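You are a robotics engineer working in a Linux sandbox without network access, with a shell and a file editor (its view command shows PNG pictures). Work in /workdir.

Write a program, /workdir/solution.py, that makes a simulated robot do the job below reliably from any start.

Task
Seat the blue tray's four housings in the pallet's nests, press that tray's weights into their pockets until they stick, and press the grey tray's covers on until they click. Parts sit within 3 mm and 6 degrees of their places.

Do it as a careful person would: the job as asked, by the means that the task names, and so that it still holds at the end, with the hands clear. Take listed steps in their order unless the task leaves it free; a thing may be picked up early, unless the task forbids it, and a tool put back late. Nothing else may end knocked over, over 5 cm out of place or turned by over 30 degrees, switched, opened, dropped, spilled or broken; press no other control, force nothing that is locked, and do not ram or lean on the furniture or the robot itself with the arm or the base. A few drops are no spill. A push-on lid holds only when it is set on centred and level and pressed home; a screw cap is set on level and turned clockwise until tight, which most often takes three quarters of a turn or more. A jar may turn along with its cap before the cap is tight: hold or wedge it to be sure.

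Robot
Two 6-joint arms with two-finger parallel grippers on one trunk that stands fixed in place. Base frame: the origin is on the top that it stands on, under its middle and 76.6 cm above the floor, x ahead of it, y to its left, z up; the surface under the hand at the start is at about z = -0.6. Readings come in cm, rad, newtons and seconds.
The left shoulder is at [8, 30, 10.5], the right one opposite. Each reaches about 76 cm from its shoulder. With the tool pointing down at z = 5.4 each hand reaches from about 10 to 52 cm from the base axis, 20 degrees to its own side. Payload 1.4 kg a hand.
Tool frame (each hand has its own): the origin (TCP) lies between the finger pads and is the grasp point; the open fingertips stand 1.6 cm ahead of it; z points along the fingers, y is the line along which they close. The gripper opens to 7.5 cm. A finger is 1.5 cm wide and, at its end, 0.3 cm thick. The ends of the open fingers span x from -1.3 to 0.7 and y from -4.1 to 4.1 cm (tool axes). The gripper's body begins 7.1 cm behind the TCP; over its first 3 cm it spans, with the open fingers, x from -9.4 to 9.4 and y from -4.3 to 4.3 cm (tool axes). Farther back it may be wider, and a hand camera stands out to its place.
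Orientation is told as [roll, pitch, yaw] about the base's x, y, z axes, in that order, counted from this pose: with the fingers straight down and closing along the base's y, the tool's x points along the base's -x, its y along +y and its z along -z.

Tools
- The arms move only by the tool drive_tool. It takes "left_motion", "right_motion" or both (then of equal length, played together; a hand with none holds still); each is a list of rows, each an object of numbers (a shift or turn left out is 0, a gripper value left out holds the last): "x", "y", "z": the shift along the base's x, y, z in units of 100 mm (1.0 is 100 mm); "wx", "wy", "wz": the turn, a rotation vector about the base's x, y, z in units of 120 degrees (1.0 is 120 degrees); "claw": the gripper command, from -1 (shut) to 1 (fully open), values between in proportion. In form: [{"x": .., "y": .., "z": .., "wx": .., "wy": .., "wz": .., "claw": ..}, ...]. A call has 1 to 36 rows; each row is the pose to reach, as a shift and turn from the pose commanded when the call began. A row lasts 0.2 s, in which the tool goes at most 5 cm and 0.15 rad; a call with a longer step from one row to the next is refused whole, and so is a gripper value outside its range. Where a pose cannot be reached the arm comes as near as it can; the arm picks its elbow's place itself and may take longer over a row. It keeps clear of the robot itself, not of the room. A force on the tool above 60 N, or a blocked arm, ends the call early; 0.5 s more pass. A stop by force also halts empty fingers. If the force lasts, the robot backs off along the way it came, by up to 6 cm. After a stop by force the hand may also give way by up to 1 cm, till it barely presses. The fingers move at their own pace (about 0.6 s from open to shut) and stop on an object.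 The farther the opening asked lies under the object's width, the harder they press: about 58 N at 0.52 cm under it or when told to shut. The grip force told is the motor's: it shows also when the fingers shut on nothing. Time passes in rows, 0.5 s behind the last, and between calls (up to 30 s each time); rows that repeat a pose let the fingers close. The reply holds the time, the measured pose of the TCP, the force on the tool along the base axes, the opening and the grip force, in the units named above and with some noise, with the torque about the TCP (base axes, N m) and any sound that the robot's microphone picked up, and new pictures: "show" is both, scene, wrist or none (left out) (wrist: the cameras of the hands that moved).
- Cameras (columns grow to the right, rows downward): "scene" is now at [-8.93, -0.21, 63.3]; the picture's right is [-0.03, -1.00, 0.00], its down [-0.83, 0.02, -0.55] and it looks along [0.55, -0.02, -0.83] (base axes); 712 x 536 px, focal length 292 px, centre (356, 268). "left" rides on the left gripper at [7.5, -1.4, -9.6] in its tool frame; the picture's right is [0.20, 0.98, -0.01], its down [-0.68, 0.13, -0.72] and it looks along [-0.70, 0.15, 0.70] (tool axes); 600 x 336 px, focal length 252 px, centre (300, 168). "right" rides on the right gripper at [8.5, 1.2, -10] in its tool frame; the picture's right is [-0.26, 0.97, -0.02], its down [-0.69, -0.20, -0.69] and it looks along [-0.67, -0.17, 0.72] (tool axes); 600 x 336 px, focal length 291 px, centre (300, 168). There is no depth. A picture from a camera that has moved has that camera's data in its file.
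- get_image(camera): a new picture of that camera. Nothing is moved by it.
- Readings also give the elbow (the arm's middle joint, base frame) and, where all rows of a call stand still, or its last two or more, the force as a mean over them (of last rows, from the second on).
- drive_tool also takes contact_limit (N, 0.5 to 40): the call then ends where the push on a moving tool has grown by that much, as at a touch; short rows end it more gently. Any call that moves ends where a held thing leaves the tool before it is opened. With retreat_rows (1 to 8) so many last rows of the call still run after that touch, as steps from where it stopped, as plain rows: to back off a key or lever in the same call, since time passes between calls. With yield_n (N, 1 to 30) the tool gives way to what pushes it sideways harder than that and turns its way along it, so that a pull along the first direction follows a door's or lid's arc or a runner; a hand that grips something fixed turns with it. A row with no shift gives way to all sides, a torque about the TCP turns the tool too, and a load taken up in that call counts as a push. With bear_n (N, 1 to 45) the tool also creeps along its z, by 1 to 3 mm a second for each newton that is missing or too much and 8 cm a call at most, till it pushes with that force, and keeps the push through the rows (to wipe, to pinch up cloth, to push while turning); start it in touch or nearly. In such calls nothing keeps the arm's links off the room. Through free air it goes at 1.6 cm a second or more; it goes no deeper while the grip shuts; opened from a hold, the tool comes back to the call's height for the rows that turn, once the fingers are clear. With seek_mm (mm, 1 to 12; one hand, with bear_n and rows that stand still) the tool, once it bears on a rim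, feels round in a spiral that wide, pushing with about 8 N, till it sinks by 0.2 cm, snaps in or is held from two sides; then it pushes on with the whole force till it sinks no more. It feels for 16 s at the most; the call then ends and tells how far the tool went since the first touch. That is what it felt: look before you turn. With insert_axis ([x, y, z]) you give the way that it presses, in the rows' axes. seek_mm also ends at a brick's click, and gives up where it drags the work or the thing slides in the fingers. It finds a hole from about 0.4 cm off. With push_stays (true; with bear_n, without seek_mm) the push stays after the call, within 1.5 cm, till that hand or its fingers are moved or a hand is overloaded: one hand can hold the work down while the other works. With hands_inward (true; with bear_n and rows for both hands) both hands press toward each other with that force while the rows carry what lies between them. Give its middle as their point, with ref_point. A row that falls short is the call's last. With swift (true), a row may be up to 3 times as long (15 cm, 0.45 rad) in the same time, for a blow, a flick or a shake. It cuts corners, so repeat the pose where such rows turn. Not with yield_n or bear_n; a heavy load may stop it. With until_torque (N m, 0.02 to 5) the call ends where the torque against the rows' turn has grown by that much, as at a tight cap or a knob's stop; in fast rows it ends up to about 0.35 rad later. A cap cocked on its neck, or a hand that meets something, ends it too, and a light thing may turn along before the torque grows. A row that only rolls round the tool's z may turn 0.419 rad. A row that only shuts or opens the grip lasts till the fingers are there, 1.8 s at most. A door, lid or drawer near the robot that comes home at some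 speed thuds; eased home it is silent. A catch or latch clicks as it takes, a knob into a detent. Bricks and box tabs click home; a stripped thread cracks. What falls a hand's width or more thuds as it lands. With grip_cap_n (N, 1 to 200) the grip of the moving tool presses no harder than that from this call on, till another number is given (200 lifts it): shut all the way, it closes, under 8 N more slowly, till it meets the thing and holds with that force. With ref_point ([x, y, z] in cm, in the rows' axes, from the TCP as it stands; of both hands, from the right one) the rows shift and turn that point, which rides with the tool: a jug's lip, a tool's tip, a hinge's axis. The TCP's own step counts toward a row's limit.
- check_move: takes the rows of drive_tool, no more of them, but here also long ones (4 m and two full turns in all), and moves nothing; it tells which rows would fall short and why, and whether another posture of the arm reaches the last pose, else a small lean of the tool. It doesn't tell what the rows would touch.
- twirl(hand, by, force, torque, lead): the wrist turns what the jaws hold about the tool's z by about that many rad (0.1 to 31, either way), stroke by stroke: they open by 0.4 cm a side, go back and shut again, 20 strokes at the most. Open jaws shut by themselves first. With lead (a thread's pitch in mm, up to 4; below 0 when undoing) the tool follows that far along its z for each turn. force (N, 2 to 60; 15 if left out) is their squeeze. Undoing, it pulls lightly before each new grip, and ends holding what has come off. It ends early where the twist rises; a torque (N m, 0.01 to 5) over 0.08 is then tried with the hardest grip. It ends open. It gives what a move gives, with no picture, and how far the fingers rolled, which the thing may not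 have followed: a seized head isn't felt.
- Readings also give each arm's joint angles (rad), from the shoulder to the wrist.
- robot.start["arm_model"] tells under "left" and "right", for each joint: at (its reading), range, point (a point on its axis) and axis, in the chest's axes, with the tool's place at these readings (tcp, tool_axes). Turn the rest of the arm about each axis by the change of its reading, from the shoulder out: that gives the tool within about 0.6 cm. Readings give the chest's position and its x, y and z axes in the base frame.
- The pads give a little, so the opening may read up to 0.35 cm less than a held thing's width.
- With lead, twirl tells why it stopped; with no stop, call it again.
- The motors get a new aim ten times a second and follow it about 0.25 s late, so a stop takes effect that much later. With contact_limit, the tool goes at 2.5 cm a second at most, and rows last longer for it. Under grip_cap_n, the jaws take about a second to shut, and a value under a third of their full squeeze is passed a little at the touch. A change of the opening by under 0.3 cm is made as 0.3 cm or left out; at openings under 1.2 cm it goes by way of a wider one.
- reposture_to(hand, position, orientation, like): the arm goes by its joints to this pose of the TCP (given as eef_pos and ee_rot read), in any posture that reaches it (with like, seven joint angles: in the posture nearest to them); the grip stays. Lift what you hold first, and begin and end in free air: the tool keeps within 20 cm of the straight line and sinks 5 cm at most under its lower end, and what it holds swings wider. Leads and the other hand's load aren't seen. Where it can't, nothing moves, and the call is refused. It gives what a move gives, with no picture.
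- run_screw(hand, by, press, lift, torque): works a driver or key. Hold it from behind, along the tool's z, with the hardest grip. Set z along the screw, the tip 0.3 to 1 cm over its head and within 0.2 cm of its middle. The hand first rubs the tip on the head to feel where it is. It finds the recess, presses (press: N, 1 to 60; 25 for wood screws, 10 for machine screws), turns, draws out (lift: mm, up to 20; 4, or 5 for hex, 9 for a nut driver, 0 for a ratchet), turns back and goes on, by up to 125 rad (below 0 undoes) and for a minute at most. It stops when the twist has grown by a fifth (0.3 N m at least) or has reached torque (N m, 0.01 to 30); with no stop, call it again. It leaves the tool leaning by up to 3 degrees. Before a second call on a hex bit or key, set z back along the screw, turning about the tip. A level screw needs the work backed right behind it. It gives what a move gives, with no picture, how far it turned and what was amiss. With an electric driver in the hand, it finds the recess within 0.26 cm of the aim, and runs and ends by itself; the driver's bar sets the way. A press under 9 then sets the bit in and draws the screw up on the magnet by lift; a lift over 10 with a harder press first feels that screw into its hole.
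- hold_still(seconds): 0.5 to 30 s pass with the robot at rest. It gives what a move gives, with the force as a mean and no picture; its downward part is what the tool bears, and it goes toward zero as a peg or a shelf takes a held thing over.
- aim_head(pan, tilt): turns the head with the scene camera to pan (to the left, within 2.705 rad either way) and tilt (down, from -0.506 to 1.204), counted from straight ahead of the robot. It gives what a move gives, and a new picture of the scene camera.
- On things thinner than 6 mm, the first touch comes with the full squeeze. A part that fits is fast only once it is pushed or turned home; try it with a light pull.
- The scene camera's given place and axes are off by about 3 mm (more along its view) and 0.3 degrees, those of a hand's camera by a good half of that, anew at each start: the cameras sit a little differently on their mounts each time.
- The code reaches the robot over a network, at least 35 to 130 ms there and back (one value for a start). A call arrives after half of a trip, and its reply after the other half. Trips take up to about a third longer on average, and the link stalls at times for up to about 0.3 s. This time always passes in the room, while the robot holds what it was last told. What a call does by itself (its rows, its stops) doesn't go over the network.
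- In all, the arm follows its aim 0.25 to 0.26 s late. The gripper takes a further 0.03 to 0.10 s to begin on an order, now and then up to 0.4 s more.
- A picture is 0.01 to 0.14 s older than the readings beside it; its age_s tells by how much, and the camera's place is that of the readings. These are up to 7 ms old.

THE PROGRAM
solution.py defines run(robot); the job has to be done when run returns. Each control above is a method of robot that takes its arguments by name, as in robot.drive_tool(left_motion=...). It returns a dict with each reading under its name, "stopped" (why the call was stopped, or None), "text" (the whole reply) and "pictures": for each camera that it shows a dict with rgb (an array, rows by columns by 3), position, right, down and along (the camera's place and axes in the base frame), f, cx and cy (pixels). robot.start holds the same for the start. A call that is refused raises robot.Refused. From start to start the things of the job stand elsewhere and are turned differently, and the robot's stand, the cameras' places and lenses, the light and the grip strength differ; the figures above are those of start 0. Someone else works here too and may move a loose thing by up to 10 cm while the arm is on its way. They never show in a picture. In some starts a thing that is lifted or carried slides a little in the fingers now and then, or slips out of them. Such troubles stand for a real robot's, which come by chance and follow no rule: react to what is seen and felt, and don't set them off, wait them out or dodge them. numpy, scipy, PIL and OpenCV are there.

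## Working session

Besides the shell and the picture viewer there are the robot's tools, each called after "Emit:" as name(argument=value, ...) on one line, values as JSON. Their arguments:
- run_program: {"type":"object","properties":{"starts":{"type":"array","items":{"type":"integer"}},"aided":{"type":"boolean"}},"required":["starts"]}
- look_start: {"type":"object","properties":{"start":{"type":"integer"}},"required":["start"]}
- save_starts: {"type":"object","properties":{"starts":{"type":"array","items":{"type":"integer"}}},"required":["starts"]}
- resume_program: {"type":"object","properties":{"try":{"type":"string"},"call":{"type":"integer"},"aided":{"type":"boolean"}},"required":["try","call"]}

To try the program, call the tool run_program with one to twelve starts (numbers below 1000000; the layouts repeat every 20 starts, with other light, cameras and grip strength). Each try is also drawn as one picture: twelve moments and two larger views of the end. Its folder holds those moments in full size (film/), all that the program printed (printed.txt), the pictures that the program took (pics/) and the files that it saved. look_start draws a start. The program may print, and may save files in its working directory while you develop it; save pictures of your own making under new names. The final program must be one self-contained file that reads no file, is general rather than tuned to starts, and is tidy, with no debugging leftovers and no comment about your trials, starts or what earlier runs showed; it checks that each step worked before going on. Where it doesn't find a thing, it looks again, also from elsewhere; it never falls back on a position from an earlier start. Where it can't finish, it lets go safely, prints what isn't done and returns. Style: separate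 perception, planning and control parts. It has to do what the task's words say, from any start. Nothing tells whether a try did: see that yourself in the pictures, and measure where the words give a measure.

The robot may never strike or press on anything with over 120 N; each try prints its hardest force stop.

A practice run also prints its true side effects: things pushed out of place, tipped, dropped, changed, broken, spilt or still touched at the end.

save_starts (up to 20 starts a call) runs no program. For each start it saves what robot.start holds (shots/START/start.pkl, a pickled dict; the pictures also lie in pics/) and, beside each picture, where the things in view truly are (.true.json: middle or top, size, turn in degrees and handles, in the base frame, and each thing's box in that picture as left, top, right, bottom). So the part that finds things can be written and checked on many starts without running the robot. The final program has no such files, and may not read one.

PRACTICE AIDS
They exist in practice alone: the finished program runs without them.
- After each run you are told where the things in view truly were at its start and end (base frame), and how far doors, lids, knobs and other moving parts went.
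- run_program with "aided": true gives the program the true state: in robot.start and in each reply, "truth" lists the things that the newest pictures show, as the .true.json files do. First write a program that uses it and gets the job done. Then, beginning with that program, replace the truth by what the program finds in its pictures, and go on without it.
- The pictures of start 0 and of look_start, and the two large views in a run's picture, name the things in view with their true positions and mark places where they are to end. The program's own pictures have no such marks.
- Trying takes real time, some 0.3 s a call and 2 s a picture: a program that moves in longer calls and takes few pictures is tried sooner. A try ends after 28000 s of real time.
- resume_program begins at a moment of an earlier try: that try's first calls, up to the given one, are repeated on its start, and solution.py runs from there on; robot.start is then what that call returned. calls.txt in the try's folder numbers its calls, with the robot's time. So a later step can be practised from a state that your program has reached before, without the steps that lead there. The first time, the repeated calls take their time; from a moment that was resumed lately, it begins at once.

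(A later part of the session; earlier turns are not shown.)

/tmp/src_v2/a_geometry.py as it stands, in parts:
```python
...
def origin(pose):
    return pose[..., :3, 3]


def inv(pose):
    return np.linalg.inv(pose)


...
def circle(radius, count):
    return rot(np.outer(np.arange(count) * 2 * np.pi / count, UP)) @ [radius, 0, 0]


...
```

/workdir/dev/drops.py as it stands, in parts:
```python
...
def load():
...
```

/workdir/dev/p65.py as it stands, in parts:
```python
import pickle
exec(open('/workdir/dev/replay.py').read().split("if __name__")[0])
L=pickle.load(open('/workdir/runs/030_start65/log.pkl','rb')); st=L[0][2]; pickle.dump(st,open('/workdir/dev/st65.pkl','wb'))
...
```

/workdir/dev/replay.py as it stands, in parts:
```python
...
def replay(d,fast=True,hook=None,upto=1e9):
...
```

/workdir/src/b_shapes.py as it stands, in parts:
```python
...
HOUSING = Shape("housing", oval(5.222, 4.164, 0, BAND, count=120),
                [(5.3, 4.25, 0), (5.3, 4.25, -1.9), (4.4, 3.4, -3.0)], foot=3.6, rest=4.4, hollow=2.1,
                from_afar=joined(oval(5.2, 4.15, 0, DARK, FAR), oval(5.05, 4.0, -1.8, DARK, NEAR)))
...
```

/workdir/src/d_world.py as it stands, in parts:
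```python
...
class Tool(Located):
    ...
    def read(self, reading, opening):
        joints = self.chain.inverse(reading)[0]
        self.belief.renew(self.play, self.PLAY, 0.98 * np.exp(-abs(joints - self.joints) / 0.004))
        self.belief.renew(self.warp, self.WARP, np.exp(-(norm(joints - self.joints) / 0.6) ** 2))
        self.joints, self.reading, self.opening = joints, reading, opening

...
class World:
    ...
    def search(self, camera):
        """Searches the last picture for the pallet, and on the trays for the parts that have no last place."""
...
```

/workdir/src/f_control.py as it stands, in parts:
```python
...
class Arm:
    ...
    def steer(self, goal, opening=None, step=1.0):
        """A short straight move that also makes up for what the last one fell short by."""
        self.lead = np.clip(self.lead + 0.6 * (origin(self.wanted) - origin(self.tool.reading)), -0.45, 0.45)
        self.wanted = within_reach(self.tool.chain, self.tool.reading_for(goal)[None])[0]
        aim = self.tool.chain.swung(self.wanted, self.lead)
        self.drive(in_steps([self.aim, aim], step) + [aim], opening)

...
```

```bash
cd /workdir && for d in runs/033_start*; do echo $d; grep -nE "^> transfer|^> lower" $d/out.txt | cut -c1-60 | awk '{printf "%s | ", $0}'; echo; done; python3 - <<'E'
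import re,glob,numpy as np
for d in sorted(glob.glob('runs/0[23]*/out.txt')):
    F=[]
    for l in open(d):
        m=re.search(r'settle\.steer.*F \[\s*(-?\d+)\s+(-?\d+)\s+(-?\d+)\]',l)
        if m: F.append(int(m[3]))
    if len(F)>30: print(d.split('/')[1],len(F),np.percentile(F,[5,50,95,100]),(np.array(F)>14).sum(),end=' ;; ')
E
```

```text
runs/033_start24695
27:> transfer left H2 [40.77  0.62  3.83] | 44:> lower left H2 [40.77  0.67  3.87] | 60:> transfer left H3 [28.3  -0.24  3.87] | 76:> lower left H3 [28.27 -0.25  3.85] | 91:> transfer left H5 [40.03 11.07  3.84] | 108:> lower left H5 [40.03 11.08  3.85] | 123:> transfer left H4 [27.54 10.21  3.84] | 139:> lower left H4 [27.56 10.21  3.84] | 154:> transfer left W8 [28.28 -0.25  2.39] | 176:> lower left W8 [28.21 -0.25  2.4 ] | 206:> transfer left W9 [40.78  0.57  2.42] | 222:> lower left W9 [40.74  0.57  2.42] | 252:> transfer left W6 [27.59 10.22  2.39] | 274:> lower left W6 [27.53 10.19  2.39] | 303:> transfer left W7 [39.95 11.    2.39] | 322:> lower left W7 [39.94 10.99  2.39] | 352:> transfer right C11 [27.46 10.16  4.15] | 370:> lower right C11 [27.45 10.16  4.16] [0. 0. 0.] | 406:> transfer left C13 [39.97 10.94  4.13] | 423:> lower left C13 [39.97 10.93  4.13] [0. 0. 0.] | 466:> transfer right C10 [28.19 -0.29  4.19] | 482:> lower right C10 [28.19 -0.33  4.18] [0. 0. 0.] | 509:> transfer right C12 [40.63  0.63  4.15] | 528:> lower right C12 [40.62  0.63  4.16] [0. 0. 0.] | 
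runs/033_start3319
27:> transfer left H5 [ 25.69 -15.92   4.03] | 44:> lower left H5 [ 25.68 -15.89   4.02] | 61:> transfer right H4 [ 38.17 -15.52   4.01] | 79:> lower right H4 [ 38.14 -15.52   4.02] | 96:> transfer left H3 [25.32 -5.36  4.02] | 114:> transfer left H3 [25.34 -5.38  4.04] | 130:> lower left H3 [25.36 -5.39  4.03] | 146:> transfer left H2 [37.88 -5.04  4.04] | 164:> lower left H2 [37.86 -5.04  4.04] | 180:> transfer left W7 [25.41 -5.36  2.53] | 198:> lower left W7 [25.34 -5.42  2.53] | 240:> transfer left W6 [ 25.75 -15.9    2.57] | 260:> lower left W6 [ 25.71 -15.9    2.58] | 279:> transfer right W6 [ 25.68 -15.84   2.6 ] | 296:> lower right W6 [ 25.58 -15.82   2.61] | 331:> transfer left W8 [37.89 -5.14  2.54] | 348:> lower left W8 [37.84 -5.11  2.54] | 379:> transfer left W9 [30.46 11.07  0.58] | 400:> lower left W9 [30.46 11.07  0.58] | 415:> transfer right W9 [ 38.05 -15.45   2.58] | 433:> lower right W9 [ 37.94 -15.45   2.61] | 476:> transfer right C10 [37.72 -5.05  4.33] | 493:> lower right C10 [37.71 -5.06  4.33] [0. 0. 0.] | 519:> transfer right C12 [25.21 -5.39  4.34] | 535:> lower right C12 [25.23 -5.4   4.35] [0. 0. 0.] | 563:> transfer right C13 [ 37.95 -15.54   4.38] | 579:> lower right C13 [ 37.88 -15.57   4.4 ] [0. 0. 0.] | 598:> lower right C13 [ 37.84 -15.57   4.41] [0. 0. 0.] | 623:> lower right C13 [ 37.8  -15.58   4.42] [0.2 0.  0. ] | 642:> lower right C13 [ 37.76 -15.61   4.43] [-0.1   0.17  0 | 660:> lower right C13 [ 37.71 -15.61   4.44] [-0.1  -0.17  0 | 674:> lower right C13 [ 37.69 -15.61   4.44] [-0.24 -0.   -0 | 693:> lower right C13 [ 37.67 -15.59   4.45] [ 0.12 -0.21 -0 | 708:> lower right C13 [ 37.65 -15.58   4.46] [ 0.12  0.21 -0 | 724:> lower right C13 [ 37.62 -15.61   4.46] [0. 0. 0.] | 753:> transfer right C13 [ 37.64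 -15.62   4.46] | 770:> lower right C13 [ 37.6  -15.56   4.46] [0. 0. 0.] | 796:> lower right C13 [ 37.61 -15.58   4.46] [0. 0. 0.] | 815:> lower right C13 [ 37.6  -15.56   4.46] [0.2 0.  0. ] | 842:> transfer right C11 [ 25.39 -15.81   4.39] | 859:> lower right C11 [ 25.49 -15.85   4.39] [0. 0. 0.] | 
runs/033_start650017
27:> transfer left H3 [26.82 -4.44  4.01] | 44:> lower left H3 [26.82 -4.45  3.97] | 60:> transfer left H5 [39.32 -4.16  3.97] | 77:> lower left H5 [39.31 -4.14  3.99] | 94:> transfer left H2 [39.06  6.36  3.98] | 111:> lower left H2 [39.06  6.37  3.98] | 127:> transfer left H4 [26.56  6.12  3.98] | 144:> lower left H4 [26.58  6.09  3.97] | 159:> transfer left W7 [26.87 -4.35  2.49] | 179:> lower left W7 [26.72 -4.39  2.49] | 215:> transfer left W6 [26.55  6.14  2.51] | 232:> lower left W6 [26.53  6.14  2.52] | 259:> transfer left W9 [39.26 -4.11  2.49] | 276:> lower left W9 [39.24 -4.08  2.5 ] | 294:> transfer right W9 [39.23 -4.07  2.51] | 312:> lower right W9 [39.24 -4.12  2.48] | 349:> transfer left W8 [39.    6.29  2.44] | 367:> lower left W8 [39.01  6.28  2.45] | 402:> transfer right C11 [26.48  6.06  4.22] | 419:> lower right C11 [26.47  6.    4.23] [0. 0. 0.] | 441:> transfer right C12 [39.02  6.37  4.2 ] | 457:> lower right C12 [38.98  6.39  4.21] [0. 0. 0.] | 486:> transfer right C13 [39.24 -4.18  4.21] | 505:> lower right C13 [39.23 -4.17  4.2 ] [0. 0. 0.] | 529:> transfer right C10 [26.74 -4.43  4.2 ] | 545:> lower right C10 [26.73 -4.47  4.2 ] [0. 0. 0.] | 
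020_start20 84 [-1.  0.  2.  4.] 0 ;; 020_start21 97 [-2.  0.  4.  6.] 0 ;; 020_start22 77 [-2.  1.  2.  3.] 0 ;; 020_start25 102 [-1.95  0.    2.    6.  ] 0 ;; 020_start28 94 [-2.  0.  2.  5.] 0 ;; 020_start34 101 [-2.  0.  6.  8.] 0 ;; 021_start23 127 [-2.  0.  6. 10.] 0 ;; 021_start24 230 [-2.    0.    5.55 15.  ] 1 ;; 021_start26 107 [-2.  1.  5. 14.] 0 ;; 021_start27 417 [-2.   0.   3.2 16. ] 2 ;; 022_start24 105 [-2.  0.  2.  5.] 0 ;; 022_start27 109 [-2.   1.   3.6  8. ] 0 ;; 022_start29 102 [-1.95  1.    2.    2.  ] 0 ;; 022_start30 127 [-2.  0.  3.  7.] 0 ;; 025_start31 107 [-2.   0.   8.1 13. ] 0 ;; 025_start32 73 [-2.  0.  2.  5.] 0 ;; 025_start33 70 [-1.    1.    5.55  7.  ] 0 ;; 025_start35 85 [-2.  0.  2.  4.] 0 ;; 025_start36 83 [-2.  0.  2.  4.] 0 ;; 025_start37 96 [-2.  0.  2.  5.] 0 ;; 025_start38 87 [-2.  0.  2.  4.] 0 ;; 025_start39 108 [-2.  0.  5.  8.] 0 ;; 028_start100279 100 [-2.  1.  4.  8.] 0 ;; 029_start100279 34 [-2.    1.    1.35  2.  ] 0 ;; 030_start50 142 [-2.    1.    4.95  9.  ] 0 ;; 030_start52 78 [-2.   0.5  2.   3. ] 0 ;; 030_start54 144 [-2.  1. 11. 18.] 1 ;; 030_start56 97 [-2.  0.  2.  8.] 0 ;; 030_start57 100 [-1.  1.  3.  6.] 0 ;; 030_start58 104 [-1.  1.  9. 13.] 0 ;; 030_start61 123 [-2.  1.  6. 23.] 3 ;; 030_start65 124 [-1.85  1.    9.   13.  ] 0 ;; 031_start65 54 [-2.    0.5   8.35 32.  ] 1 ;; 033_start24695 93 [-2.  0.  3.  7.] 0 ;; 033_start3319 145 [-2.  0.  3.  7.] 0 ;; 033_start650017 86 [-2.  1.  2.  4.] 0 ;; 
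```

```bash
cd /workdir && sed -n '563,672p' runs/033_start3319/out.txt | sed -E 's/ +/ /g; s/ t[0-9]+ / /; s/\[ /[/g; s/ \]/]/g; s/steer.drive//; s/ o 2\.[0-9]+//' | cut -c1-220
```

```text
> transfer right C13 [37.95 -15.54 4.38]
 #368 g.pick.travel r16 [37.43 -40.98 6.68] e [-0.17 0.13 0.14] F [0 0 1] o 3.12
 #369 LOOK C13:113/0.99/0
 C13 err [0.45 -0.67 -0.15] yaw 0.6 tilt 0.2/0
 #370 pick.settle.steer r4 [37.45 -41.03 3.81] e [-0.05 0.04 0.15] F [0 1 1] o 3.12
 #371 LOOK C13:101/0.99/0
 C13 err [0.44 -0.67 -0.15] yaw 0.5 tilt 0.2/0
 #372 close_on.settle.steer r3 [37.49 -41.11 2.36] e [-0. -0.02 0.04] F [0 0 1] o 3.12
 #373 pick.close_on.grip r3 [37.52 -41.14 2.36] e [0.03 -0.05 0.04] F [-2 2 3]
 #374 pick.rise.steer r3 [37.52 -41.08 3.63] e [0.01 0.05 -0.23] F [1 0 -2]
 #375 LOOK C13:96/0.99/0
 C13 err [0.39 -0.62 0.01] yaw -0.1 tilt 0.4/0 inhand [-0.08 -0.02 -0.01 0.58 0.08 -0.64]
> place right C13 [37.95 -15.55 4.38]
 #376 place.bring.travel r12 [34.81 -20.17 10.15] e [0.11 0.08 0.24] F [3 1 0]
 #377 LOOK C13:96/0.91/1 H4:72/0.79/7 C10:54/0.98/4 W9:29/0.83/1
 H4 err [0.2 -0.48 -0.05] yaw 1.0 tilt 0.4/0 W9 err [0.23 -0.48 -0.1] yaw -0.1 tilt 0.4/0 C13 err [0.55 -0.43 -0.19] yaw -0.3 tilt 0.4/1 inhand [-0.1 0.01 0.01 0.64 -0.03 -0.92]
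> lower right C13 [37.88 -15.57 4.4] [0. 0. 0.]
 #378 g.lower.travel r6 [37.39 -15.41 7.64] e [-0.13 -0.1 0.17] F [0 0 1]
 #379 lower.settle.steer r2 [37.43 -15.34 7.46] e [-0.11 -0.06 0.04] F [-4 -1 0]
 #380 lower.settle.steer r2 [37.46 -15.3 7.44] e [-0.08 -0.02 0.02] F [-4 -1 -1]
 #381 lower.settle.steer r2 [37.46 -15.3 7.44] e [-0.08 -0.02 0.02] F [-4 -2 -1]
 #382 lower.settle.steer r2 [37.61 -15.27 7.4] e [0.07 0.01 -0.02] F [-4 -2 -2]
 #383 lower.settle.steer r2 [37.6 -15.26 7.4] e [0.06 0.02 -0.02] F [-1 0 1]
 #384 LOOK C13:97/0.91/5 C10:78/0.99/2
 H4 err [0.2 -0.48 -0.05] yaw 1.0 tilt 0.4/0 W9 err [0.23 -0.48 -0.1] yaw -0.1 tilt 0.4/0 C13 err [0.44 -0.42 -0.13] yaw -0.3 tilt 0.1/1 inhand [-0.07 0. 0.01 0.6 -0.04 -0.88]
 #385 g.lower.steer r2 [37.62 -15.22 7.29] e [0.03 -0.02 0.13] F [0 -1 0]
 #386 g.lower.steer r2 [37.56 -15.23 7.] e [-0.01 -0.02 -0.] F [1 1 2]
 #387 g.lower.steer r2 [37.56 -15.23 6.89] e [-0.01 -0.02 0.06] F [1 0 2]
 #388 g.lower.steer r2 [37.57 -15.23 6.79] e [-0. -0.02 0.13] F [-3 -2 3]
 #389 g.lower.steer r2 [37.54 -15.22 6.73] e [-0.03 -0.01 0.23] F [1 0 8]
< lower offset [0.04 0.33 0.24 0.65] [-0.04 -0.01 0.33]
 #390 click_on.rise.steer r4 [37.63 -15.18 8.06] e [0.1 0.05 -0.17] F [-1 -1 -2]
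 #391 click_on.bring.travel r5 [34.47 -20.24 9.87] e [-0.07 0.04 -0.01] F [3 0 0]
 #392 LOOK C13:96/0.93/1 H4:75/0.80/6 C10:48/1.00/3 W9:32/0.81/1
 H4 err [0.16 -0.48 -0.04] yaw 1.4 tilt 0.5/0 W9 err [0.21 -0.47 -0.09] yaw 0.2 tilt 0.4/0 C13 err [0.48 -0.5 -0.17] yaw -0.5 tilt 1.4/1 inhand [-0.04 0.01 0. 0.84 0.94 -0.84]
> lower right C13 [37.84 -15.57 4.41] [0. 0. 0.]
 #393 g.lower.travel r6 [37.34 -15.3 7.65] e [-0.11 -0.07 0.2] F [0 1 0]
 #394 lower.settle.steer r2 [37.39 -15.19 7.49] e [-0.05 0.04 0.09] F [-2 -1 0]
 #395 LOOK C13:96/0.94/3 C10:82/1.00/1
 H4 err [0.17 -0.49 -0.04] yaw 1.4 tilt 0.5/0 W9 err [0.22 -0.48 -0.09] yaw 0.2 tilt 0.4/0 C13 err [0.47 -0.41 -0.23] yaw 0.0 tilt 0.1/0 inhand [-0.04 -0.01 -0. 0.75 0.95 -0.79]
 #396 lower.settle.steer r2 [37.52 -15.21 7.4] e [0.01 0.03 0.08] F [-1 0 1]
 #397 LOOK C13:96/0.95/2 C10:83/0.99/0
 H4 err [0.17 -0.49 -0.04] yaw 1.3 tilt 0.5/0 W9 err [0.22 -0.48 -0.09] yaw 0.2 tilt 0.4/0 C13 err [0.49 -0.5 -0.21] yaw 0.0 tilt 0.3/1 inhand [-0.06 -0.01 -0. 0.7 0.97 -0.8]
 #398 g.lower.steer r2 [37.52 -15.3 7.09] e [-0.01 -0.03 -0.05] F [-3 -1 0]
 #399 g.lower.steer r2 [37.49 -15.28 7.05] e [-0.03 -0.03 0.06] F [0 0 1]
 #400 g.lower.steer r2 [37.48 -15.26 6.86] e [-0.04 -0.01 0.03] F [0 0 1]
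 #401 g.lower.steer r2 [37.44 -15.25 6.7] e [-0.08 -0.01 0.04] F [1 0 3]
 #402 g.lower.steer r2 [37.51 -15.29 6.54] e [-0.01 -0.06 0.05] F [-1 -1 2]
 #403 g.lower.steer r2 [37.46 -15.21 6.52] e [-0.06 0.02 0.2] F [1 -1 6]
< lower offset [0.07 0.12 0.61 0.65] [-0.07 0.01 0.12]
 #404 click_on.press_home.push r3 [37.32 -15.36 6.12] e [-0.14 -0.15 -0.4] F [3 1 29]
 #405 click_on.press_home.push r3 [37.28 -15.35 5.76] e [-0.18 -0.14 -0.76] F [4 0 35]
 #406 click_on.press_home.push r3 [37.23 -15.32 5.61] e [-0.23 -0.11 -0.91] F [2 0 44]
 #407 click_on.press_home.push r3 [37.22 -15.33 5.56] e [-0.24 -0.12 -0.96] F [3 0 47]
 #408 click_on.press_home.push r3 [37.22 -15.36 5.53] e [-0.24 -0.15 -0.99] F [0 -1 52]
 #409 click_on.press_home.push r4 [37.51 -15.16 6.62] e [0.05 0.05 0.1] F [-3 -2 0]
 #410 click_on.rise.steer r3 [37.62 -15.1 7.85] e [0.13 0.07 -0.27] F [-1 -1 -2]
 #411 click_on.bring.travel r5 [34.44 -20.29 9.72] e [-0.03 -0. -0.15] F [3 0 1]
 #412 LOOK C13:96/0.93/8 H4:75/0.76/6 C10:47/1.00/1 W9:34/0.79/2
 H4 err [0.12 -0.49 -0.03] yaw 1.5 tilt 0.6/0 C13 err [0.59 -0.49 -0.26] yaw 0.9 tilt 2.9/3 inhand [-0.06 0.02 0.04 0.99 3.51 -0.61]
> lower right C13 [37.8 -15.58 4.42] [0.2 0. 0.]
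 #413 g.lower.travel r6 [37.29 -15.21 7.66] e [-0.23 0.01 0.28] F [1 0 1]
 #414 lower.settle.steer r2 [37.44 -15.23 7.47] e [-0.09 0.01 0.15] F [2 0 1]
 #415 lower.settle.steer r2 [37.52 -15.22 7.36] e [-0. 0.02 0.04] F [-1 0 2]
 #416 LOOK C13:96/0.98/2 C10:79/1.00/2
 H4 err [0.13 -0.5 -0.03] yaw 1.5 tilt 0.6/0 W9 err [0.21 -0.48 -0.08] yaw 0.2 tilt 0.5/0 C13 err [0.52 -0.45 -0.17] yaw -0.1 tilt 0.1/0 inhand [-0.07 0.04 0.04 0.98 3.75 -0.74]
 #417 lower.settle.steer r2 [37.66 -15.34 7.25] e [0.02 0. 0.01] F [0 0 1]
 #418 LOOK C13:96/0.97/4 C10:75/0.99/0
 H4 err [0.13 -0.51 -0.03] yaw 1.4 tilt 0.6/0 W9 err [0.21 -0.48 -0.08] yaw 0.1 tilt 0.5/0 C13 err [0.46 -0.49 -0.17] yaw 0.6 tilt 0.1/0 inhand [-0.08 0.02 0.05 0.98 3.87 -0.84]
 #419 g.lower.steer r2 [37.7 -15.32 7.1] e [0.05 0.02 0.04] F [0 0 2]
 #420 g.lower.steer r2 [37.63 -15.36 6.88] e [-0.01 -0.03 -0.02] F [0 1 1]
 #421 g.lower.steer r2 [37.55 -15.34 6.73] e [-0.08 -0.02 -0.] F [2 0 2]
 #422 g.lower.steer r2 [37.54 -15.36 6.65] e [-0.09 -0.05 0.09] F [-3 -1 4]
 #423 g.lower.steer r2 [37.52 -15.39 6.61] e [-0.11 -0.08 0.21] F [0 1 10]
< lower offset [0.11 0.3 0.91 0.11] [0.06 -0.09 0.3]
 #424 click_on.rise.steer r4 [37.59 -15.4 7.95] e [0.09 -0. -0.16] F [1 0 -2]
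 #425 click_on.bring.travel r5 [34.31 -20.46 9.71] e [-0.07 -0.09 -0.07] F [2 1 0]
 #426 LOOK C13:96/0.94/0 H4:75/0.83/6 C10:47/1.00/1 W9:35/0.77/1
 C13 err [0.54 -0.52 -0.2] yaw -0.4 tilt 0.8/1 inhand [-0.06 0.02 0.06 1.14 4.24 -1.05]
> lower right C13 [37.76 -15.61 4.43] [-0.1 0.17 0.]
 #427 g.lower.travel r6 [36.89 -15.16 7.66] e [-0.3 -0.05 0.31] F [1 1 1]
 #428 lower.settle.steer r2 [37.13 -15.19 7.31] e [-0.05 -0.07 0.02] F [-4 -1 -1]
 #429 lower.settle.steer r2 [37.16 -15.14 7.27] e [-0.02 -0.02 -0.02] F [-3 -2 -1]
 #430 LOOK C13:95/0.95/1 C10:90/0.97/1
 H4 err [0.09 -0.52 -0.02] yaw 1.5 tilt 0.7/0 W9 err [0.19 -0.5 -0.07] yaw 0.1 tilt 0.6/0 C13 err [0.49 -0.52 -0.15] yaw 0.0 tilt 0.2/0 inhand [-0.06 0.01 0.05 1.09 4.35 -1.12]
 #431 lower.settle.steer r2 [37.26 -15.12 7.2] e [-0.01 0.03 -0.04] F [-2 -1 0]
 #432 LOOK C13:96/0.96/1 C10:90/0.97/0
 H4 err [0.1 -0.52 -0.02] yaw 1.5 tilt 0.7/0 W9 err [0.19 -0.5 -0.07] yaw 0.1 tilt 0.6/0 C13 err [0.49 -0.52 -0.21] yaw -0.1 tilt 0.2/1 inhand [-0.05 0. 0.06 1.06 4.4 -1.15]
 #433 g.lower.steer r2 [37.29 -15.15 7.17] e [0.02 -0.02 0.11] F [1 1 0]
 #434 g.lower.steer r2 [37.24 -15.17 6.89] e [-0.03 -0.04 0.] F [1 0 2]
 #435 g.lower.steer r2 [37.31 -15.1 6.78] e [0.06 0.03 0.06] F [0 0 1]
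 #436 g.lower.steer r2 [37.24 -15.07 6.7] e [-0.01 0.06 0.15] F [4 1 10]
< lower offset [0.26 0.4 0.61 0.39] [-0.12 0.23 0.4]
 #437 click_on.rise.steer r3 [37.26 -15.11 8.1] e [0.04 -0.03 -0.1] F [1 0 -2]
 #438 click_on.bring.travel r5 [34.16 -20.35 9.76] e [-0.14 0.01 -0.01] F [2 1 0]
 #439 LOOK C13:96/0.92/1 H4:74/0.86/6 C10:51/1.00/2 W9:33/0.79/1
 C13 err [0.57 -0.52 -0.22] yaw -0.3 tilt 0.4/1 inhand [-0.1 0.01 0.06 1.14 4.47 -1.33]
> lower right C13 [37.71 -15.61 4.44] [-0.1 -0.17 0.]
 #440 g.lower.travel r6 [36.97 -15.49 7.64] e [-0.19 -0.06 0.3] F [0 1 1]
 #441 lower.settle.steer r2 [37.13 -15.45 7.3] e [-0.04 -0. 0.01] F [-2 0 -1]
 #442 LOOK C13:97/0.93/1 C10:84/0.99/1
 H4 err [0.05 -0.52 -0.01] yaw 1.5 tilt 0.8/0 W9 err [0.17 -0.5 -0.06] yaw 0.0 tilt 0.7/0 C13 err [0.45 -0.47 -0.2] yaw 0.2 tilt 0.1/1 inhand [-0.09 0.02 0.06 1.18 4.59 -1.46]
 #443 g.lower.steer r2 [37.21 -15.4 7.2] e [-0.02 0.05 0.15] F [0 0 2]
 #444 g.lower.steer r2 [37.27 -15.45 6.91] e [0.05 0. 0.02] F [0 0 1]
 #445 g.lower.steer r2 [37.12 -15.44 6.73] e [-0.09 0.01 0.] F [4 1 6]
 #446 g.lower.steer r2 [37.12 -15.48 6.68] e [-0.09 -0.03 0.12] F [5 0 10]
< lower offset [0.29 0.38 0.69 0.67] [-0.21 -0.21 0.38]
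 #447 click_on.rise.steer r3 [37.07 -15.4 7.95] e [-0.03 0.09 -0.23] F [0 0 -2]
 #448 click_on.bring.travel r5 [34.22 -20.51 9.83] e [-0.05 -0.16 0.06] F [3 0 1]
 #449 LOOK C13:97/0.91/0 H4:76/0.79/3 C10:48/1.00/1 W9:35/0.77/1
```

```bash
cd /workdir && sed -n '259,293p;349,401p' runs/033_start650017/out.txt | sed -E 's/ +/ /g; s/ t[0-9]+ / /; s/\[ /[/g; s/ \]/]/g; s/steer.drive//' | cut -c1-220
```

```text
> transfer left W9 [39.26 -4.11 2.49]
 #164 g.pick.travel l13 [48.06 18.86 6.54] e [0.26 -0.13 0.27] F [-2 0 0] o 3.1
 #165 LOOK W9:60/1.00/1
 W9 err [0.33 -0.11 0.02] yaw -0.2 tilt 0.6/0
 #166 pick.settle.steer l5 [47.53 19.23 3.37] e [-0.2 -0.03 -0.06] F [0 0 1] o 3.1
 #167 LOOK W9:60/0.88/1
 W9 err [0.33 -0.11 0.02] yaw -0.2 tilt 0.6/0
 #168 close_on.settle.steer l3 [47.64 19.26 2.5] e [-0.06 -0.03 0.17] F [0 -1 2] o 3.1
 #169 close_on.settle.steer l2 [47.65 19.25 2.3] e [-0.09 -0.02 -0.05] F [-2 0 1] o 3.1
 #170 pick.close_on.grip l3 [47.7 19.21 2.28] e [-0.04 -0.06 -0.07] F [-3 1 1] o 2.09
 #171 pick.rise.steer l3 [47.73 19.21 3.48] e [0.03 -0.01 -0.3] F [4 0 -2] o 2.09
 #172 LOOK W9:23/0.70/0
 W9 err [0.28 -0.15 0.16] yaw 0.0 tilt 1.1/1 inhand [0.02 0.02 0.04 -0.08 0.75 0.24]
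> place left W9 [39.26 -4.11 2.49]
 #173 place.bring.travel l15 [38.46 -4.04 7.25] e [-0.11 -0.1 0.01] F [-3 3 -1] o 2.09
 #174 LOOK W9:24/1.00/1 H5:72/1.00/1 H2:81/0.99/3
 H5 err [0.34 -0.18 0.1] yaw 0.3 tilt 0.4/0 W9 err [0.24 -0.19 0.15] yaw 1.1 tilt 1.5/2 inhand [-0.02 0.04 0.03 -0.51 0.26 0.46]
> lower left W9 [39.24 -4.08 2.5]
 #175 g.lower.travel l5 [38.3 -3.94 4.49] e [-0.26 0.06 0.1] F [1 -2 1] o 2.09
 #176 lower.settle.steer l2 [38.57 -4.05 4.5] e [-0.01 -0.03 0.09] F [-4 4 -1] o 2.09
 #177 LOOK W9:24/0.92/1 H5:87/0.99/1 H2:44/1.00/1
 H5 err [0.33 -0.17 0.11] yaw 0.3 tilt 0.3/0 W9 err [0.3 -0.13 0.08] yaw 1.1 tilt 0.5/1 inhand [-0.03 0.03 0.03 -0.37 0.27 0.52]
 #178 g.lower.steer l2 [38.62 -3.97 4.4] e [0.02 0.03 0.14] F [-3 2 0] o 2.09
 #179 g.lower.steer l2 [38.64 -4.05 4.19] e [0.04 -0.05 0.1] F [1 0 4] o 2.09
 #180 g.lower.steer l2 [38.64 -4.04 4.11] e [0.04 -0.03 0.19] F [-6 4 4] o 2.09
 #181 g.lower.steer l2 [38.6 -4.03 4.03] e [0.01 -0.02 0.29] F [2 -1 13] o 2.09
< lower offset [0.03 0.25 0.42 0.01] [-0. -0.03 0.25]
> let_go left W9 [39.23 -4.07 2.51]
 #182 let_go.release.grip l3 [38.71 -4.43 4.06] e [0.12 -0.42 0.32] F [1 -1 10] o 3.06
 #183 let_go.rise.steer l4 [38.75 -4.55 5.29] e [0.04 -0.15 -0.27] F [-2 2 -2] o 3.06
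 #184 LOOK H5:83/0.40/3 H2:73/0.99/1 W9:50/0.58/10 H5:83/0.56/2 H2:73/0.99/1 W9:50/0.58/11 H5:83/0.54/7 H2:73/0.97/0 W9:51/0.67/16 W9~:50/0.98/9
 H5 err [0.03 -0.27 -0.69] yaw 0.2 tilt 0.3/18 W9 err [0.54 -0.18 -0.24] yaw -0.3 tilt 11.0/12
< let_go offset [0.53 0.69 11.28 1.45] [0.5 -0.16 0.69]
< transfer offset [0.53 0.69 11.28 1.45] [0.5 -0.16 0.69]
 #185 use.park.travel l29 [19.24 53.07 14.89] e [0.08 0.34 0.15] F [-2 -2 -2] o 3.06
> transfer left W8 [39. 6.29 2.44]
 #224 g.pick.travel l14 [48.14 34.3 6.2] e [0.06 0. -0.08] F [-5 -1 -1] o 3.06
 #225 LOOK W8:60/1.00/0
 W8 err [0.32 -0. -0.01] yaw 0.5 tilt 0.3/0
 #226 pick.settle.steer l4 [47.95 34.32 3.62] e [-0.04 0. 0.16] F [2 0 1] o 3.06
 #227 LOOK W8:60/1.00/0
 W8 err [0.32 -0.01 -0.01] yaw 0.5 tilt 0.4/0
 #228 close_on.settle.steer l3 [47.9 34.38 2.53] e [-0.1 0.06 0.11] F [-6 -2 -1] o 3.06
 #229 close_on.settle.steer l2 [47.94 34.38 2.5] e [-0.09 0.06 0.08] F [-5 -1 0] o 3.06
 #230 close_on.settle.steer l2 [47.99 34.32 2.43] e [-0.04 0. 0.01] F [2 -1 2] o 3.06
 #231 pick.close_on.grip l3 [48. 34.35 2.41] e [-0.03 0.03 -0.01] F [-3 0 0] o 2.09
 #232 pick.rise.steer l3 [47.97 34.3 3.43] e [-0.02 -0.05 -0.48] F [1 -1 -2] o 2.09
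 #233 LOOK W8:28/0.74/1
 W8 err [0.24 -0.15 0.22] yaw 0.4 tilt 1.0/0 inhand [-0.06 -0.02 0. 0.28 -1.2 -0.04]
> place left W8 [39. 6.29 2.44]
 #234 place.bring.travel l18 [36.71 4.22 7.25] e [0.11 -0.05 -0.08] F [-3 2 -1] o 2.09
 #235 LOOK W8:28/1.00/1 H5:96/0.92/0 H2:80/0.96/2 W9:60/1.00/0
 H2 err [0.21 -0.22 0.05] yaw -0.3 tilt 0.1/0 W8 err [0.24 -0.16 0.1] yaw 0.3 tilt 0.5/1 inhand [-0.04 -0.01 0.01 0.19 -0.4 0.12]
> lower left W8 [39.01 6.28 2.45]
 #236 g.lower.travel l5 [38.52 6.19 4.65] e [-0.16 -0.14 0.2] F [0 -1 0] o 2.09
 #237 lower.settle.steer l2 [38.69 6.26 4.53] e [-0.05 -0.06 0.08] F [-2 0 1] o 2.09
 #238 lower.settle.steer l2 [38.71 6.31 4.49] e [-0.03 -0.01 0.04] F [0 -2 1] o 2.09
 #239 LOOK W8:28/0.86/2 H2:70/1.00/1 H5:65/0.94/1 W9:54/1.00/1
 H2 err [0.21 -0.21 0.05] yaw -0.2 tilt 0.1/0 W8 err [0.24 -0.13 0.08] yaw -0.1 tilt 0.3/0 inhand [-0.05 -0.02 -0.01 0.23 -0.29 0.02]
 #240 lower.settle.steer l2 [38.82 6.51 4.43] e [0.04 0.07 -0.02] F [0 -2 0] o 2.09
 #241 lower.settle.steer l2 [38.77 6.45 4.43] e [0.01 0.05 -0.02] F [-2 1 0] o 2.09
 #242 LOOK W8:28/1.00/2 H2:67/0.97/0 H5:62/0.94/0 W9:49/1.00/1
 H2 err [0.21 -0.2 0.05] yaw -0.1 tilt 0.1/0 W8 err [0.21 -0.16 0.] yaw 0.1 tilt 0.6/0 inhand [-0.04 -0.01 -0.01 0.03 -0.08 -0.06]
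 #243 g.lower.steer l2 [38.8 6.36 4.22] e [0.04 -0.03 -0.08] F [2 0 0] o 2.09
 #244 g.lower.steer l2 [38.75 6.43 4.07] e [-0.01 0.05 -0.06] F [1 -1 1] o 2.09
 #245 g.lower.steer l2 [38.72 6.39 4.02] e [-0.04 0.02 0.06] F [3 -2 2] o 2.09
 #246 g.lower.steer l2 [38.71 6.38 3.98] e [-0.04 0.01 0.19] F [3 -3 7] o 2.09
< lower offset [0.05 0.16 0.46 0.09] [-0.05 0. 0.16]
> let_go left W8 [39.01 6.3 2.45]
 #247 let_go.release.grip l3 [38.7 6.39 4.03] e [-0.05 0.02 0.24] F [0 -1 1] o 3.1
 #248 let_go.rise.steer l3 [38.69 6.41 5.22] e [-0.01 0.01 -0.31] F [0 0 -1] o 3.1
 #249 LOOK H2:70/1.00/2 W8:60/1.00/1 H5:65/0.95/5 W9:48/1.00/0
 H2 err [0.23 -0.28 0.05] yaw 0.9 tilt 0.1/0 W8 err [0.22 -0.18 -0.02] yaw 0.1 tilt 0.7/0
< let_go offset [0.01 0.08 0.73 0.22] [-0. -0.01 0.08]
 #250 place.press_in.steer l2 [38.54 6.46 5.31] e [-0.15 0.04 -0.] F [6 -3 1] o 0.0
 #251 press_in.settle.steer l2 [38.62 6.38 5.01] e [-0.06 -0.04 0.26] F [1 -1 2] o 0.0
 #252 press_in.settle.steer l2 [38.67 6.41 4.99] e [-0.05 0.01 0.25] F [-2 1 0] o 0.0
 #253 press_in.settle.steer l2 [38.77 6.41 4.88] e [0.05 0.01 0.14] F [0 0 1] o 0.0
 #254 place.press_in.steer l2 [38.77 6.27 4.36] e [0.05 -0.12 0.13] F [0 0 1] o 0.0
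 #255 press_in.press_home.push l4 [38.58 6.41 3.72] e [-0.19 0.14 -0.64] F [2 0 27] o 0.0 heard: snap
 #256 press_in.press_home.push l4 [38.72 6.24 4.23] e [-0.05 -0.03 -0.13] F [1 1 2] o 0.0
 #257 press_in.rise.steer l4 [38.8 6.28 7.] e [0.08 0.01 -0.23] F [0 1 -1] o 0.0
 #258 LOOK H2:71/0.97/0 H5:73/0.94/1 W8:50/1.00/0 W9:42/1.00/0
 H2 err [0.23 -0.17 0.05] yaw 0.9 tilt 0.1/0 W8 err [0.24 -0.18 -0.01] yaw -0.2 tilt 0.5/0
> confirm_snap left W8 [39.03 6.33 2.45]
< confirm_snap offset [0. 0. 0. 0.] [0. -0. 0.]
< transfer offset [0. 0. 0. 0.] [0. -0. 0.]
 #259 use.park.travel l22 [18.93 52.54 14.84] e [-0.13 -0.03 -0.19] F [1 3 1] o 0.0
```

```bash
cd /workdir && cat dev/ov.py | head -20; python3 - <<'E'
import cv2,numpy as np
a=cv2.imread('runs/033_start3319/ov/0377.jpg'); b=cv2.imread('runs/033_start3319/ov/0384.jpg'); c=cv2.imread('runs/033_start650017/ov/0177.jpg'); d=cv2.imread('runs/033_start650017/ov/0184.jpg')
cv2.imwrite('v/a.png',cv2.resize(np.vstack([np.hstack([a,b]),np.hstack([c,d])]),None,fx=.8,fy=.8,interpolation=cv2.INTER_AREA))
E
```

```text
import sys,cv2,numpy as np
d=sys.argv[1]; ns=list(map(int,sys.argv[2].split(','))); x0,y0,x1,y1=map(int,(sys.argv[3] if len(sys.argv)>3 else '0,0,1200,672').split(',')); k=float(sys.argv[4]) if len(sys.argv)>4 else 1
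ims=[cv2.resize(cv2.imread(f'{d}/ov/{n:04d}.jpg')[y0:y1,x0:x1],None,fx=k,fy=k,interpolation=cv2.INTER_CUBIC if k>1 else cv2.INTER_AREA) for n in ns]
for i,n in zip(ims,ns): cv2.putText(i,str(n),(4,i.shape[0]-6),0,.6,(0,255,255),2)
c=max(1,min(len(ims),1600//ims[0].shape[1]))
while len(ims)%c: ims.append(ims[0]*0)
cv2.imwrite('/workdir/v/a.png',np.vstack([np.hstack(ims[i:i+c]) for i in range(0,len(ims),c)]))
```

View /workdir/v/a.png

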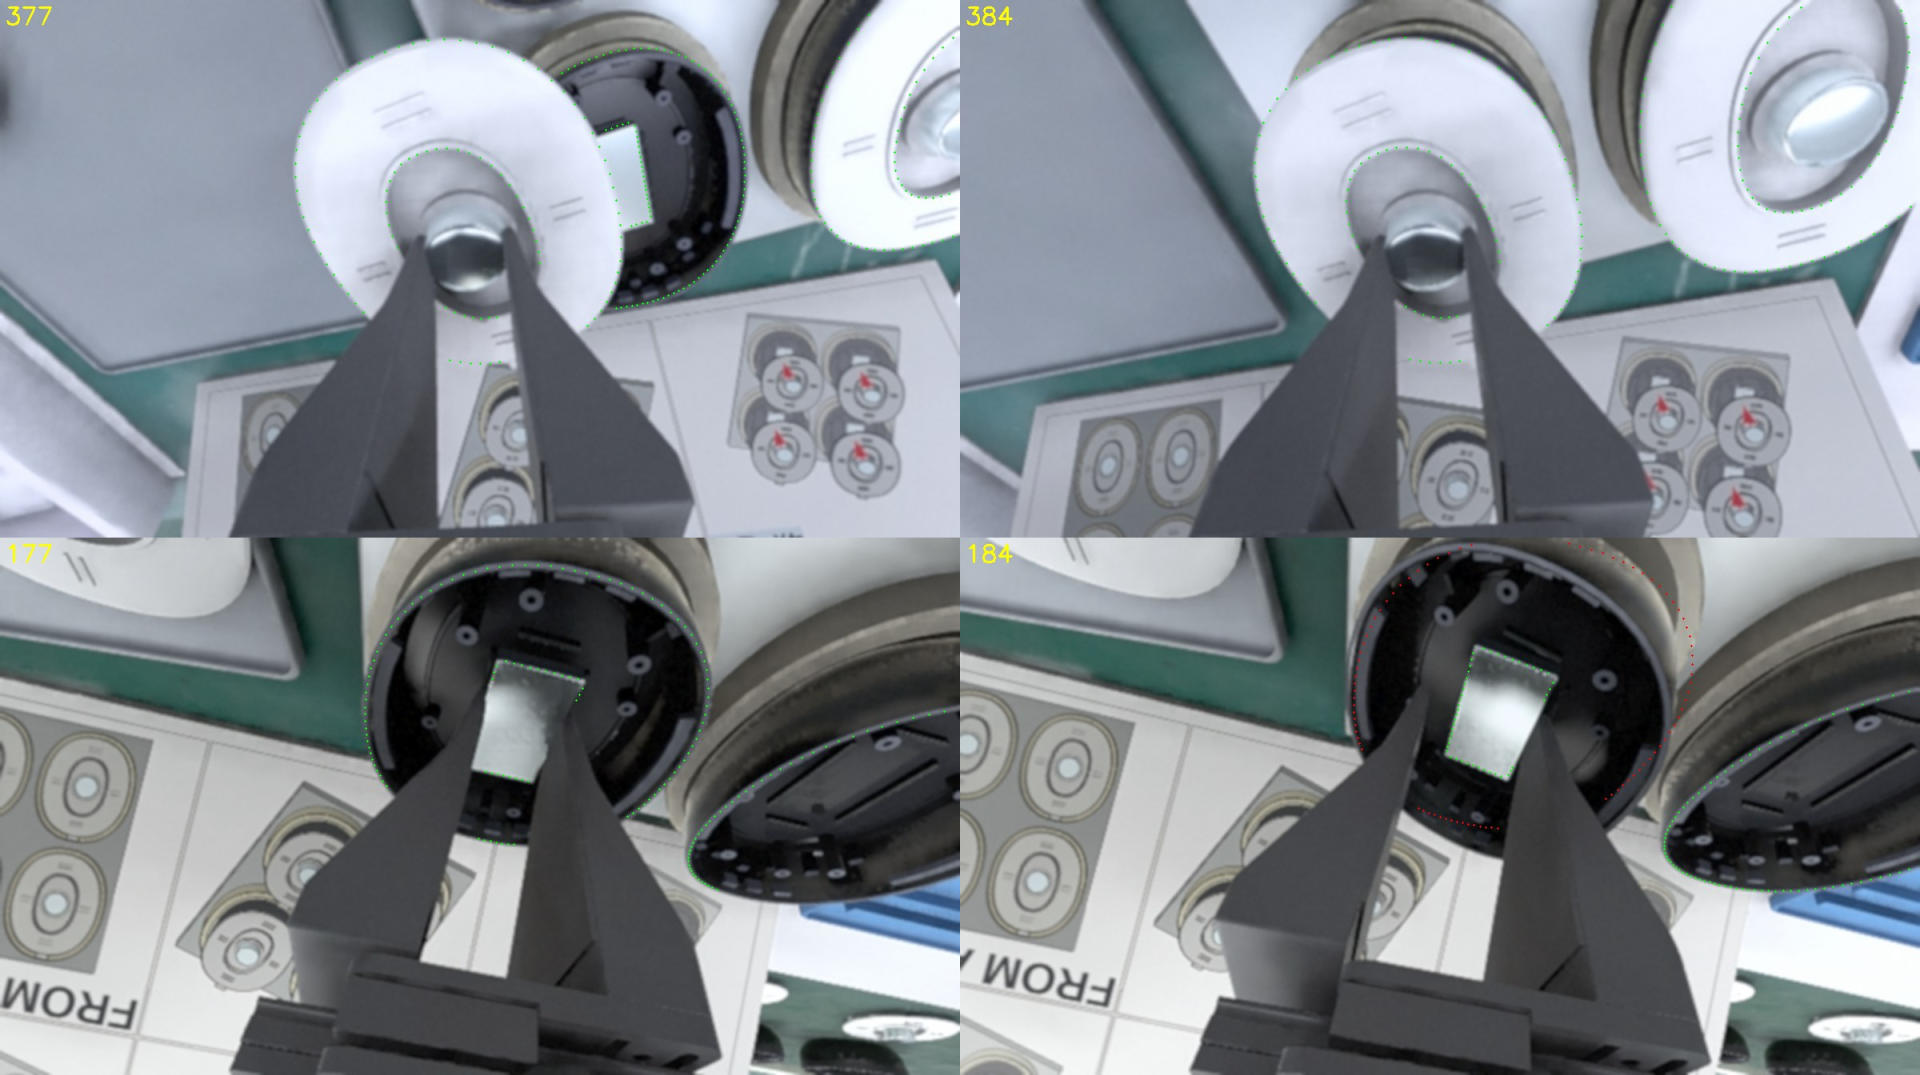

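```bash
cd /workdir && cat dev/replay.py; ls dev; cat src/a_geometry.py | sed -n 1,153p | grep -nE "^def |^class |    def "; du -sh runs; df -h /workdir | tail -1; ls runs/*/log.pkl | wc -l
```

```text
# puppet replay of a logged run through the current perception
import sys,re,pickle,glob
SRC=''.join(open(f).read() for f in sorted(glob.glob('/workdir/src/*.py')))
for a,b in zip(*[iter(__import__('os').environ.get('SUB','').split('|'))]*2): assert a in SRC,a; SRC=SRC.replace(a,b)
exec(SRC); np.set_printoptions(precision=2,suppress=True,linewidth=220)
FITS=[]; CUR={}
def note(fit,t,n,sup,surp,ch,slack): FITS.append(dict(fit=fit,t=t,npts=n,sup=sup,surp=surp,ch=ch,dev=Fit.dev,held=isinstance(getattr(t,'parent',0),Tool),seated=isinstance(getattr(t,'parent',0),Thing),**CUR))
def replay(d,fast=True,hook=None,upto=1e9):
    L=pickle.load(open(d+'/log.pkl','rb')); ev={}; sh=None
    for l in open(d+'/out.txt'):
        if l.startswith('> transfer'): sh=dict(H=HOUSING,W=WEIGHT,C=COVER)[l.split()[3][0]]
        m=re.match(r'  #(\d+) t\d+ (\S+)',l)
        if m: ev[int(m[1])]=(m[2],sh)
    class R: start=L[0][2]
    J=Job(R); W=J.world; part=seat=None; last=''; res=[]; pend=None; snapped=False
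    for n,(nm,kw,r) in enumerate(L):
        if n>upto: break
        CUR['n']=n
        if nm=='drive_tool':
            arm=J.arms['left' if 'left_motion' in kw else 'right']; last,sh=ev[n]; pose=part and part.pose; arm.read(r)
            if 'snap' in str(r.get('heard')): snapped=True
            if last.endswith('pick.grip') and list(kw.values())[0][0]['claw']==-1:
                part=min(W.all(sh),key=lambda t:apart(t.pose,arm.tool.pose)); snapped=False
                if arm.tool.opening>.1: part.put(arm.tool,part.pose,IN_GRIP[sh])
            if last.endswith('bring.travel'): part.loosen(IN_GRIP[sh]/3)
            if last.endswith(('let_go.grip','let_go.release.grip')):
                seat=min(J.planner.open_seats(sh),key=lambda s:apart(s.pose,pose))
                if apart(seat.pose,pose)>3: part.put(W.table,pose,LET_GO[sh]); continue
                seat.anchor=seat.anchor@HALF_TURNS[int((inv(seat.pose)@pose)[0,0]<0)]
                if sh is HOUSING: part.put(seat.parent,seat.pose,HOME[sh],True)
                else: part.put(seat.parent,shifted(seat.pose,(origin(pose)-origin(seat.pose))*FLAT),LET_GO[sh]); seat.parent.loosen(JOLT[HOUSING])
                W.pallet.loosen(JOLT[PALLET]); pend=sh is COVER
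            if 'press_on.rise' in last or 'press_in.rise' in last: part.loosen(spread(.1,.1,2,2)); pend=True
        elif nm=='get_image':
            c=kw['camera']; cam=W.cameras[c]; cam.take(r['pictures'][c]); CUR['cam']=c
            if 'calibrate' in last and c!='scene': W.measure_fingers(cam)
            seen=W.observe(cam,{part:NUDGED})[0]
            if W.missing and c=='scene': W.search(cam)
            if pend and snapped:
                e=origin(part.pose)-origin(seat.pose); u=unit((origin(cam.pose)-origin(seat.pose))*FLAT)
                res.append((part.shape.name[0]+c[0],n,np.r_[e@u,e@np.cross(UP,u),e[2],seat.offset(part)[2:]]))
                if fast: part.put(seat.parent,seat.pose,HOME[part.shape],True)
                if hook: hook(n,J,cam,seen,r,part)
            elif hook: hook(n,J,cam,seen,r)
            pend=None
    return J,res
if __name__=='__main__':
    for d in sys.argv[1:]:
        FITS.clear(); J,res=replay(d,upto=305 if d.endswith(('015_start10','015_start14')) else 1e9); print(d)
        for x in res: print('  ',*x)
        for c in('left','right'):
            print('   swell',c,*[f"{s.name[0]}{k[0]} {np.mean(v):.2f}±{np.std(v):.2f}" for s in(PALLET,HOUSING,WEIGHT,COVER) for k in('tray','held','seated') if len(v:=[f['dev'][0] for f in FITS if f['cam']==c and getattr(f['t'],'shape',0) is s and f['sup']>.7 and (f[k] if k!='tray' else not f['held'] and not f['seated'])])>1])
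aim30.pkl
arm.pkl
ba1.pkl
ba10.pkl
ba14.pkl
ba7.pkl
bias.py
build.sh
cal.py
cal_arm.py
cal_arm2.py
cal_ba.py
cal_finger.py
cal_shapes.py
cams1.pkl
cams10.pkl
cams14.pkl
cams7.pkl
collect.py
covstat.py
covz.py
drops.py
dropset.pkl
e1.py
e2.py
e3.py
e4.py
e5.py
e6.py
e7.py
ed.py
elb.py
ends.py
fake.py
finger.pkl
first.py
firsts.pkl
flow.sh
geo.py
harness.py
hunt0.py
hunt2.py
hunt3.py
hunt4.py
hunttest.py
inject.py
inject2.py
innov.py
jt.py
leaf.py
margins.py
mont.py
moved.py
ov.py
p27.py
p65.py
plot.py
pm.py
regress.py
rel.py
replay.py
resid.py
resume.py
selfmap.py
set27.pkl
set65.pkl
show.sh
slide.py
slips.py
st100279.pkl
st30.pkl
st65.pkl
sum.py
t_survey.py
tilts.py
wcal.py
widths.py
x_play.py
xlib.py
24:def norm(vectors):
28:def unit(vectors):
32:def rot(vector):
36:def rotvec(pose):
40:def orthonormal(matrix):
45:def frame(place=(0, 0, 0), axes=np.eye(3)):
51:def level(place, yaw=0.0):
55:def origin(pose):
59:def inv(pose):
63:def apply(pose, points):
67:def shifted(pose, shift):
71:def twist(six):
76:def untwist(pose):
80:def yaw_of(pose):
84:def tilt_of(pose):
88:def circle(radius, count):
92:def apart(a, b):
97:class Chain:
101:    def __init__(self, start, hand):
109:    def forward(self, joints):
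120:    def shoulder_toward(self, places):
125:    def swung(self, tool, shift):
132:    def inverse(self, tool, joints=None):
9.4G	runs
/dev/vda        252G   12G   70G  14% /
75
```

```bash
cd /workdir && export OMP_NUM_THREADS=1 && sed -i "s/last.endswith('pick.grip')/last.endswith(('pick.grip','close_on.grip'))/" dev/replay.py && cat > dev/inner.py <<'E'
exec(open('/workdir/dev/replay.py').read().split("if __name__")[0])
V={}
def hook(n,J,cam,seen,r,part=None):
    if not cam.parent: return
    for t in seen:
        if t.shape is HOUSING:
            V.setdefault(int(t.slot[0]),[]).append((n,inv(cam.pose)@t.pose,cam.picture.rgb.astype(np.uint8),cam.picture.blocked.copy(),cam.picture.focal,cam.picture.centre))
J,_=replay(sys.argv[1],hook=hook,upto=int(sys.argv[2]))
pickle.dump(V,open('/workdir/dev/inner.pkl','wb'))
for k,v in V.items(): print(k,[(n,np.round(origin(inv(p))).astype(int).tolist()) for n,p,*_ in v])
E
timeout 550 python3 dev/inner.py runs/033_start650017 180
```

```text
109 [(5, [17, -26, 19]), (7, [22, -20, 17]), (9, [10, -22, 17]), (14, [10, -25, 16]), (18, [-8, 2, 15]), (21, [-8, 2, 12]), (25, [-8, 3, 10]), (27, [-8, 4, 10]), (30, [-8, 4, 10]), (36, [-7, 4, 13]), (88, [-6, 6, 15]), (90, [-8, 4, 11]), (96, [-8, 4, 12]), (110, [-10, -2, 13]), (114, [-8, -2, 10]), (120, [-8, -2, 10]), (127, [-8, -2, 11]), (135, [-7, -2, 12]), (146, [-11, 9, 13]), (149, [-7, 9, 10]), (156, [-7, 9, 11]), (163, [-7, 9, 13])]
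115 [(5, [-13, -35, 19]), (38, [-12, -9, 14]), (41, [-12, -9, 11]), (45, [-12, -9, 11]), (79, [-7, -6, 15]), (82, [-8, -6, 12]), (86, [-8, -7, 9]), (88, [-8, -7, 9]), (90, [-8, -7, 9]), (96, [-8, -7, 12]), (110, [-10, -12, 13]), (114, [-8, -13, 10]), (120, [-7, -13, 10]), (127, [-7, -13, 11]), (135, [-7, -13, 12]), (146, [-11, -1, 12]), (149, [-8, -2, 10]), (156, [-7, -2, 11]), (163, [-7, -2, 12])]
121 [(5, [-13, -24, 19]), (7, [-7, -29, 17]), (38, [-9, 2, 14]), (41, [-9, 3, 11]), (45, [-9, 3, 9]), (47, [-9, 3, 9]), (51, [-9, 3, 9]), (57, [-8, 3, 12]), (71, [-8, 14, 11]), (77, [-8, 14, 13]), (88, [-18, 6, 15]), (90, [-20, 4, 11]), (96, [-20, 4, 12]), (146, [-23, 9, 13]), (149, [-20, 9, 10]), (156, [-20, 9, 11]), (163, [-20, 9, 13]), (174, [-10, -2, 11]), (177, [-10, -2, 8])]
103 [(7, [-18, -37, 17]), (59, [-7, 3, 14]), (62, [-8, 3, 12]), (66, [-8, 3, 10]), (68, [-7, 4, 10]), (71, [-7, 4, 10]), (77, [-8, 4, 13]), (135, [-20, -12, 12]), (156, [-20, -1, 11]), (174, [-10, -12, 11]), (177, [-10, -12, 8])]
```

```bash
cd /workdir && export OMP_NUM_THREADS=1 && cat > dev/inner2.py <<'E'
import pickle,numpy as np,cv2
V=pickle.load(open('dev/inner.pkl','rb'))
def rect(v,z,k=40):
    n,P,rgb,bl,f,c=v
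    x,y=np.meshgrid(np.arange(-5.6,5.6,1/k),np.arange(4.5,-4.5,-1/k))
    p=np.stack([x,y,x*0+z],-1)@P[:3,:3].T+P[:3,3]; u=(p[...,:2]/p[...,2:]*f+c).astype(np.float32)
    return cv2.remap(rgb,u,None,cv2.INTER_CUBIC).mean(2)
D={v[0]:v for v in V[109]}
ims=[]
for z in (-.2,-.4,-.6,-.8,-1.0,-1.2,-1.4,-1.7,-2.0):
    im=np.stack([rect(D[n],z) for n in (18,88,110)],-1)
    im=(255*np.clip(im/130,0,1)**.8).astype(np.uint8).copy()
    for x in range(-5,6):
        for y in range(-4,5): cv2.circle(im,(int((x+5.6)*40),int((4.5-y)*40)),1,(0,255,255),-1)
    cv2.putText(im,str(z),(4,18),0,.6,(0,0,255),2); ims.append(im)
cv2.imwrite('v/a.png',np.vstack([np.hstack(ims[i:i+3]) for i in range(0,9,3)]))
E
python3 dev/inner2.py
```

```text
(no output)
```

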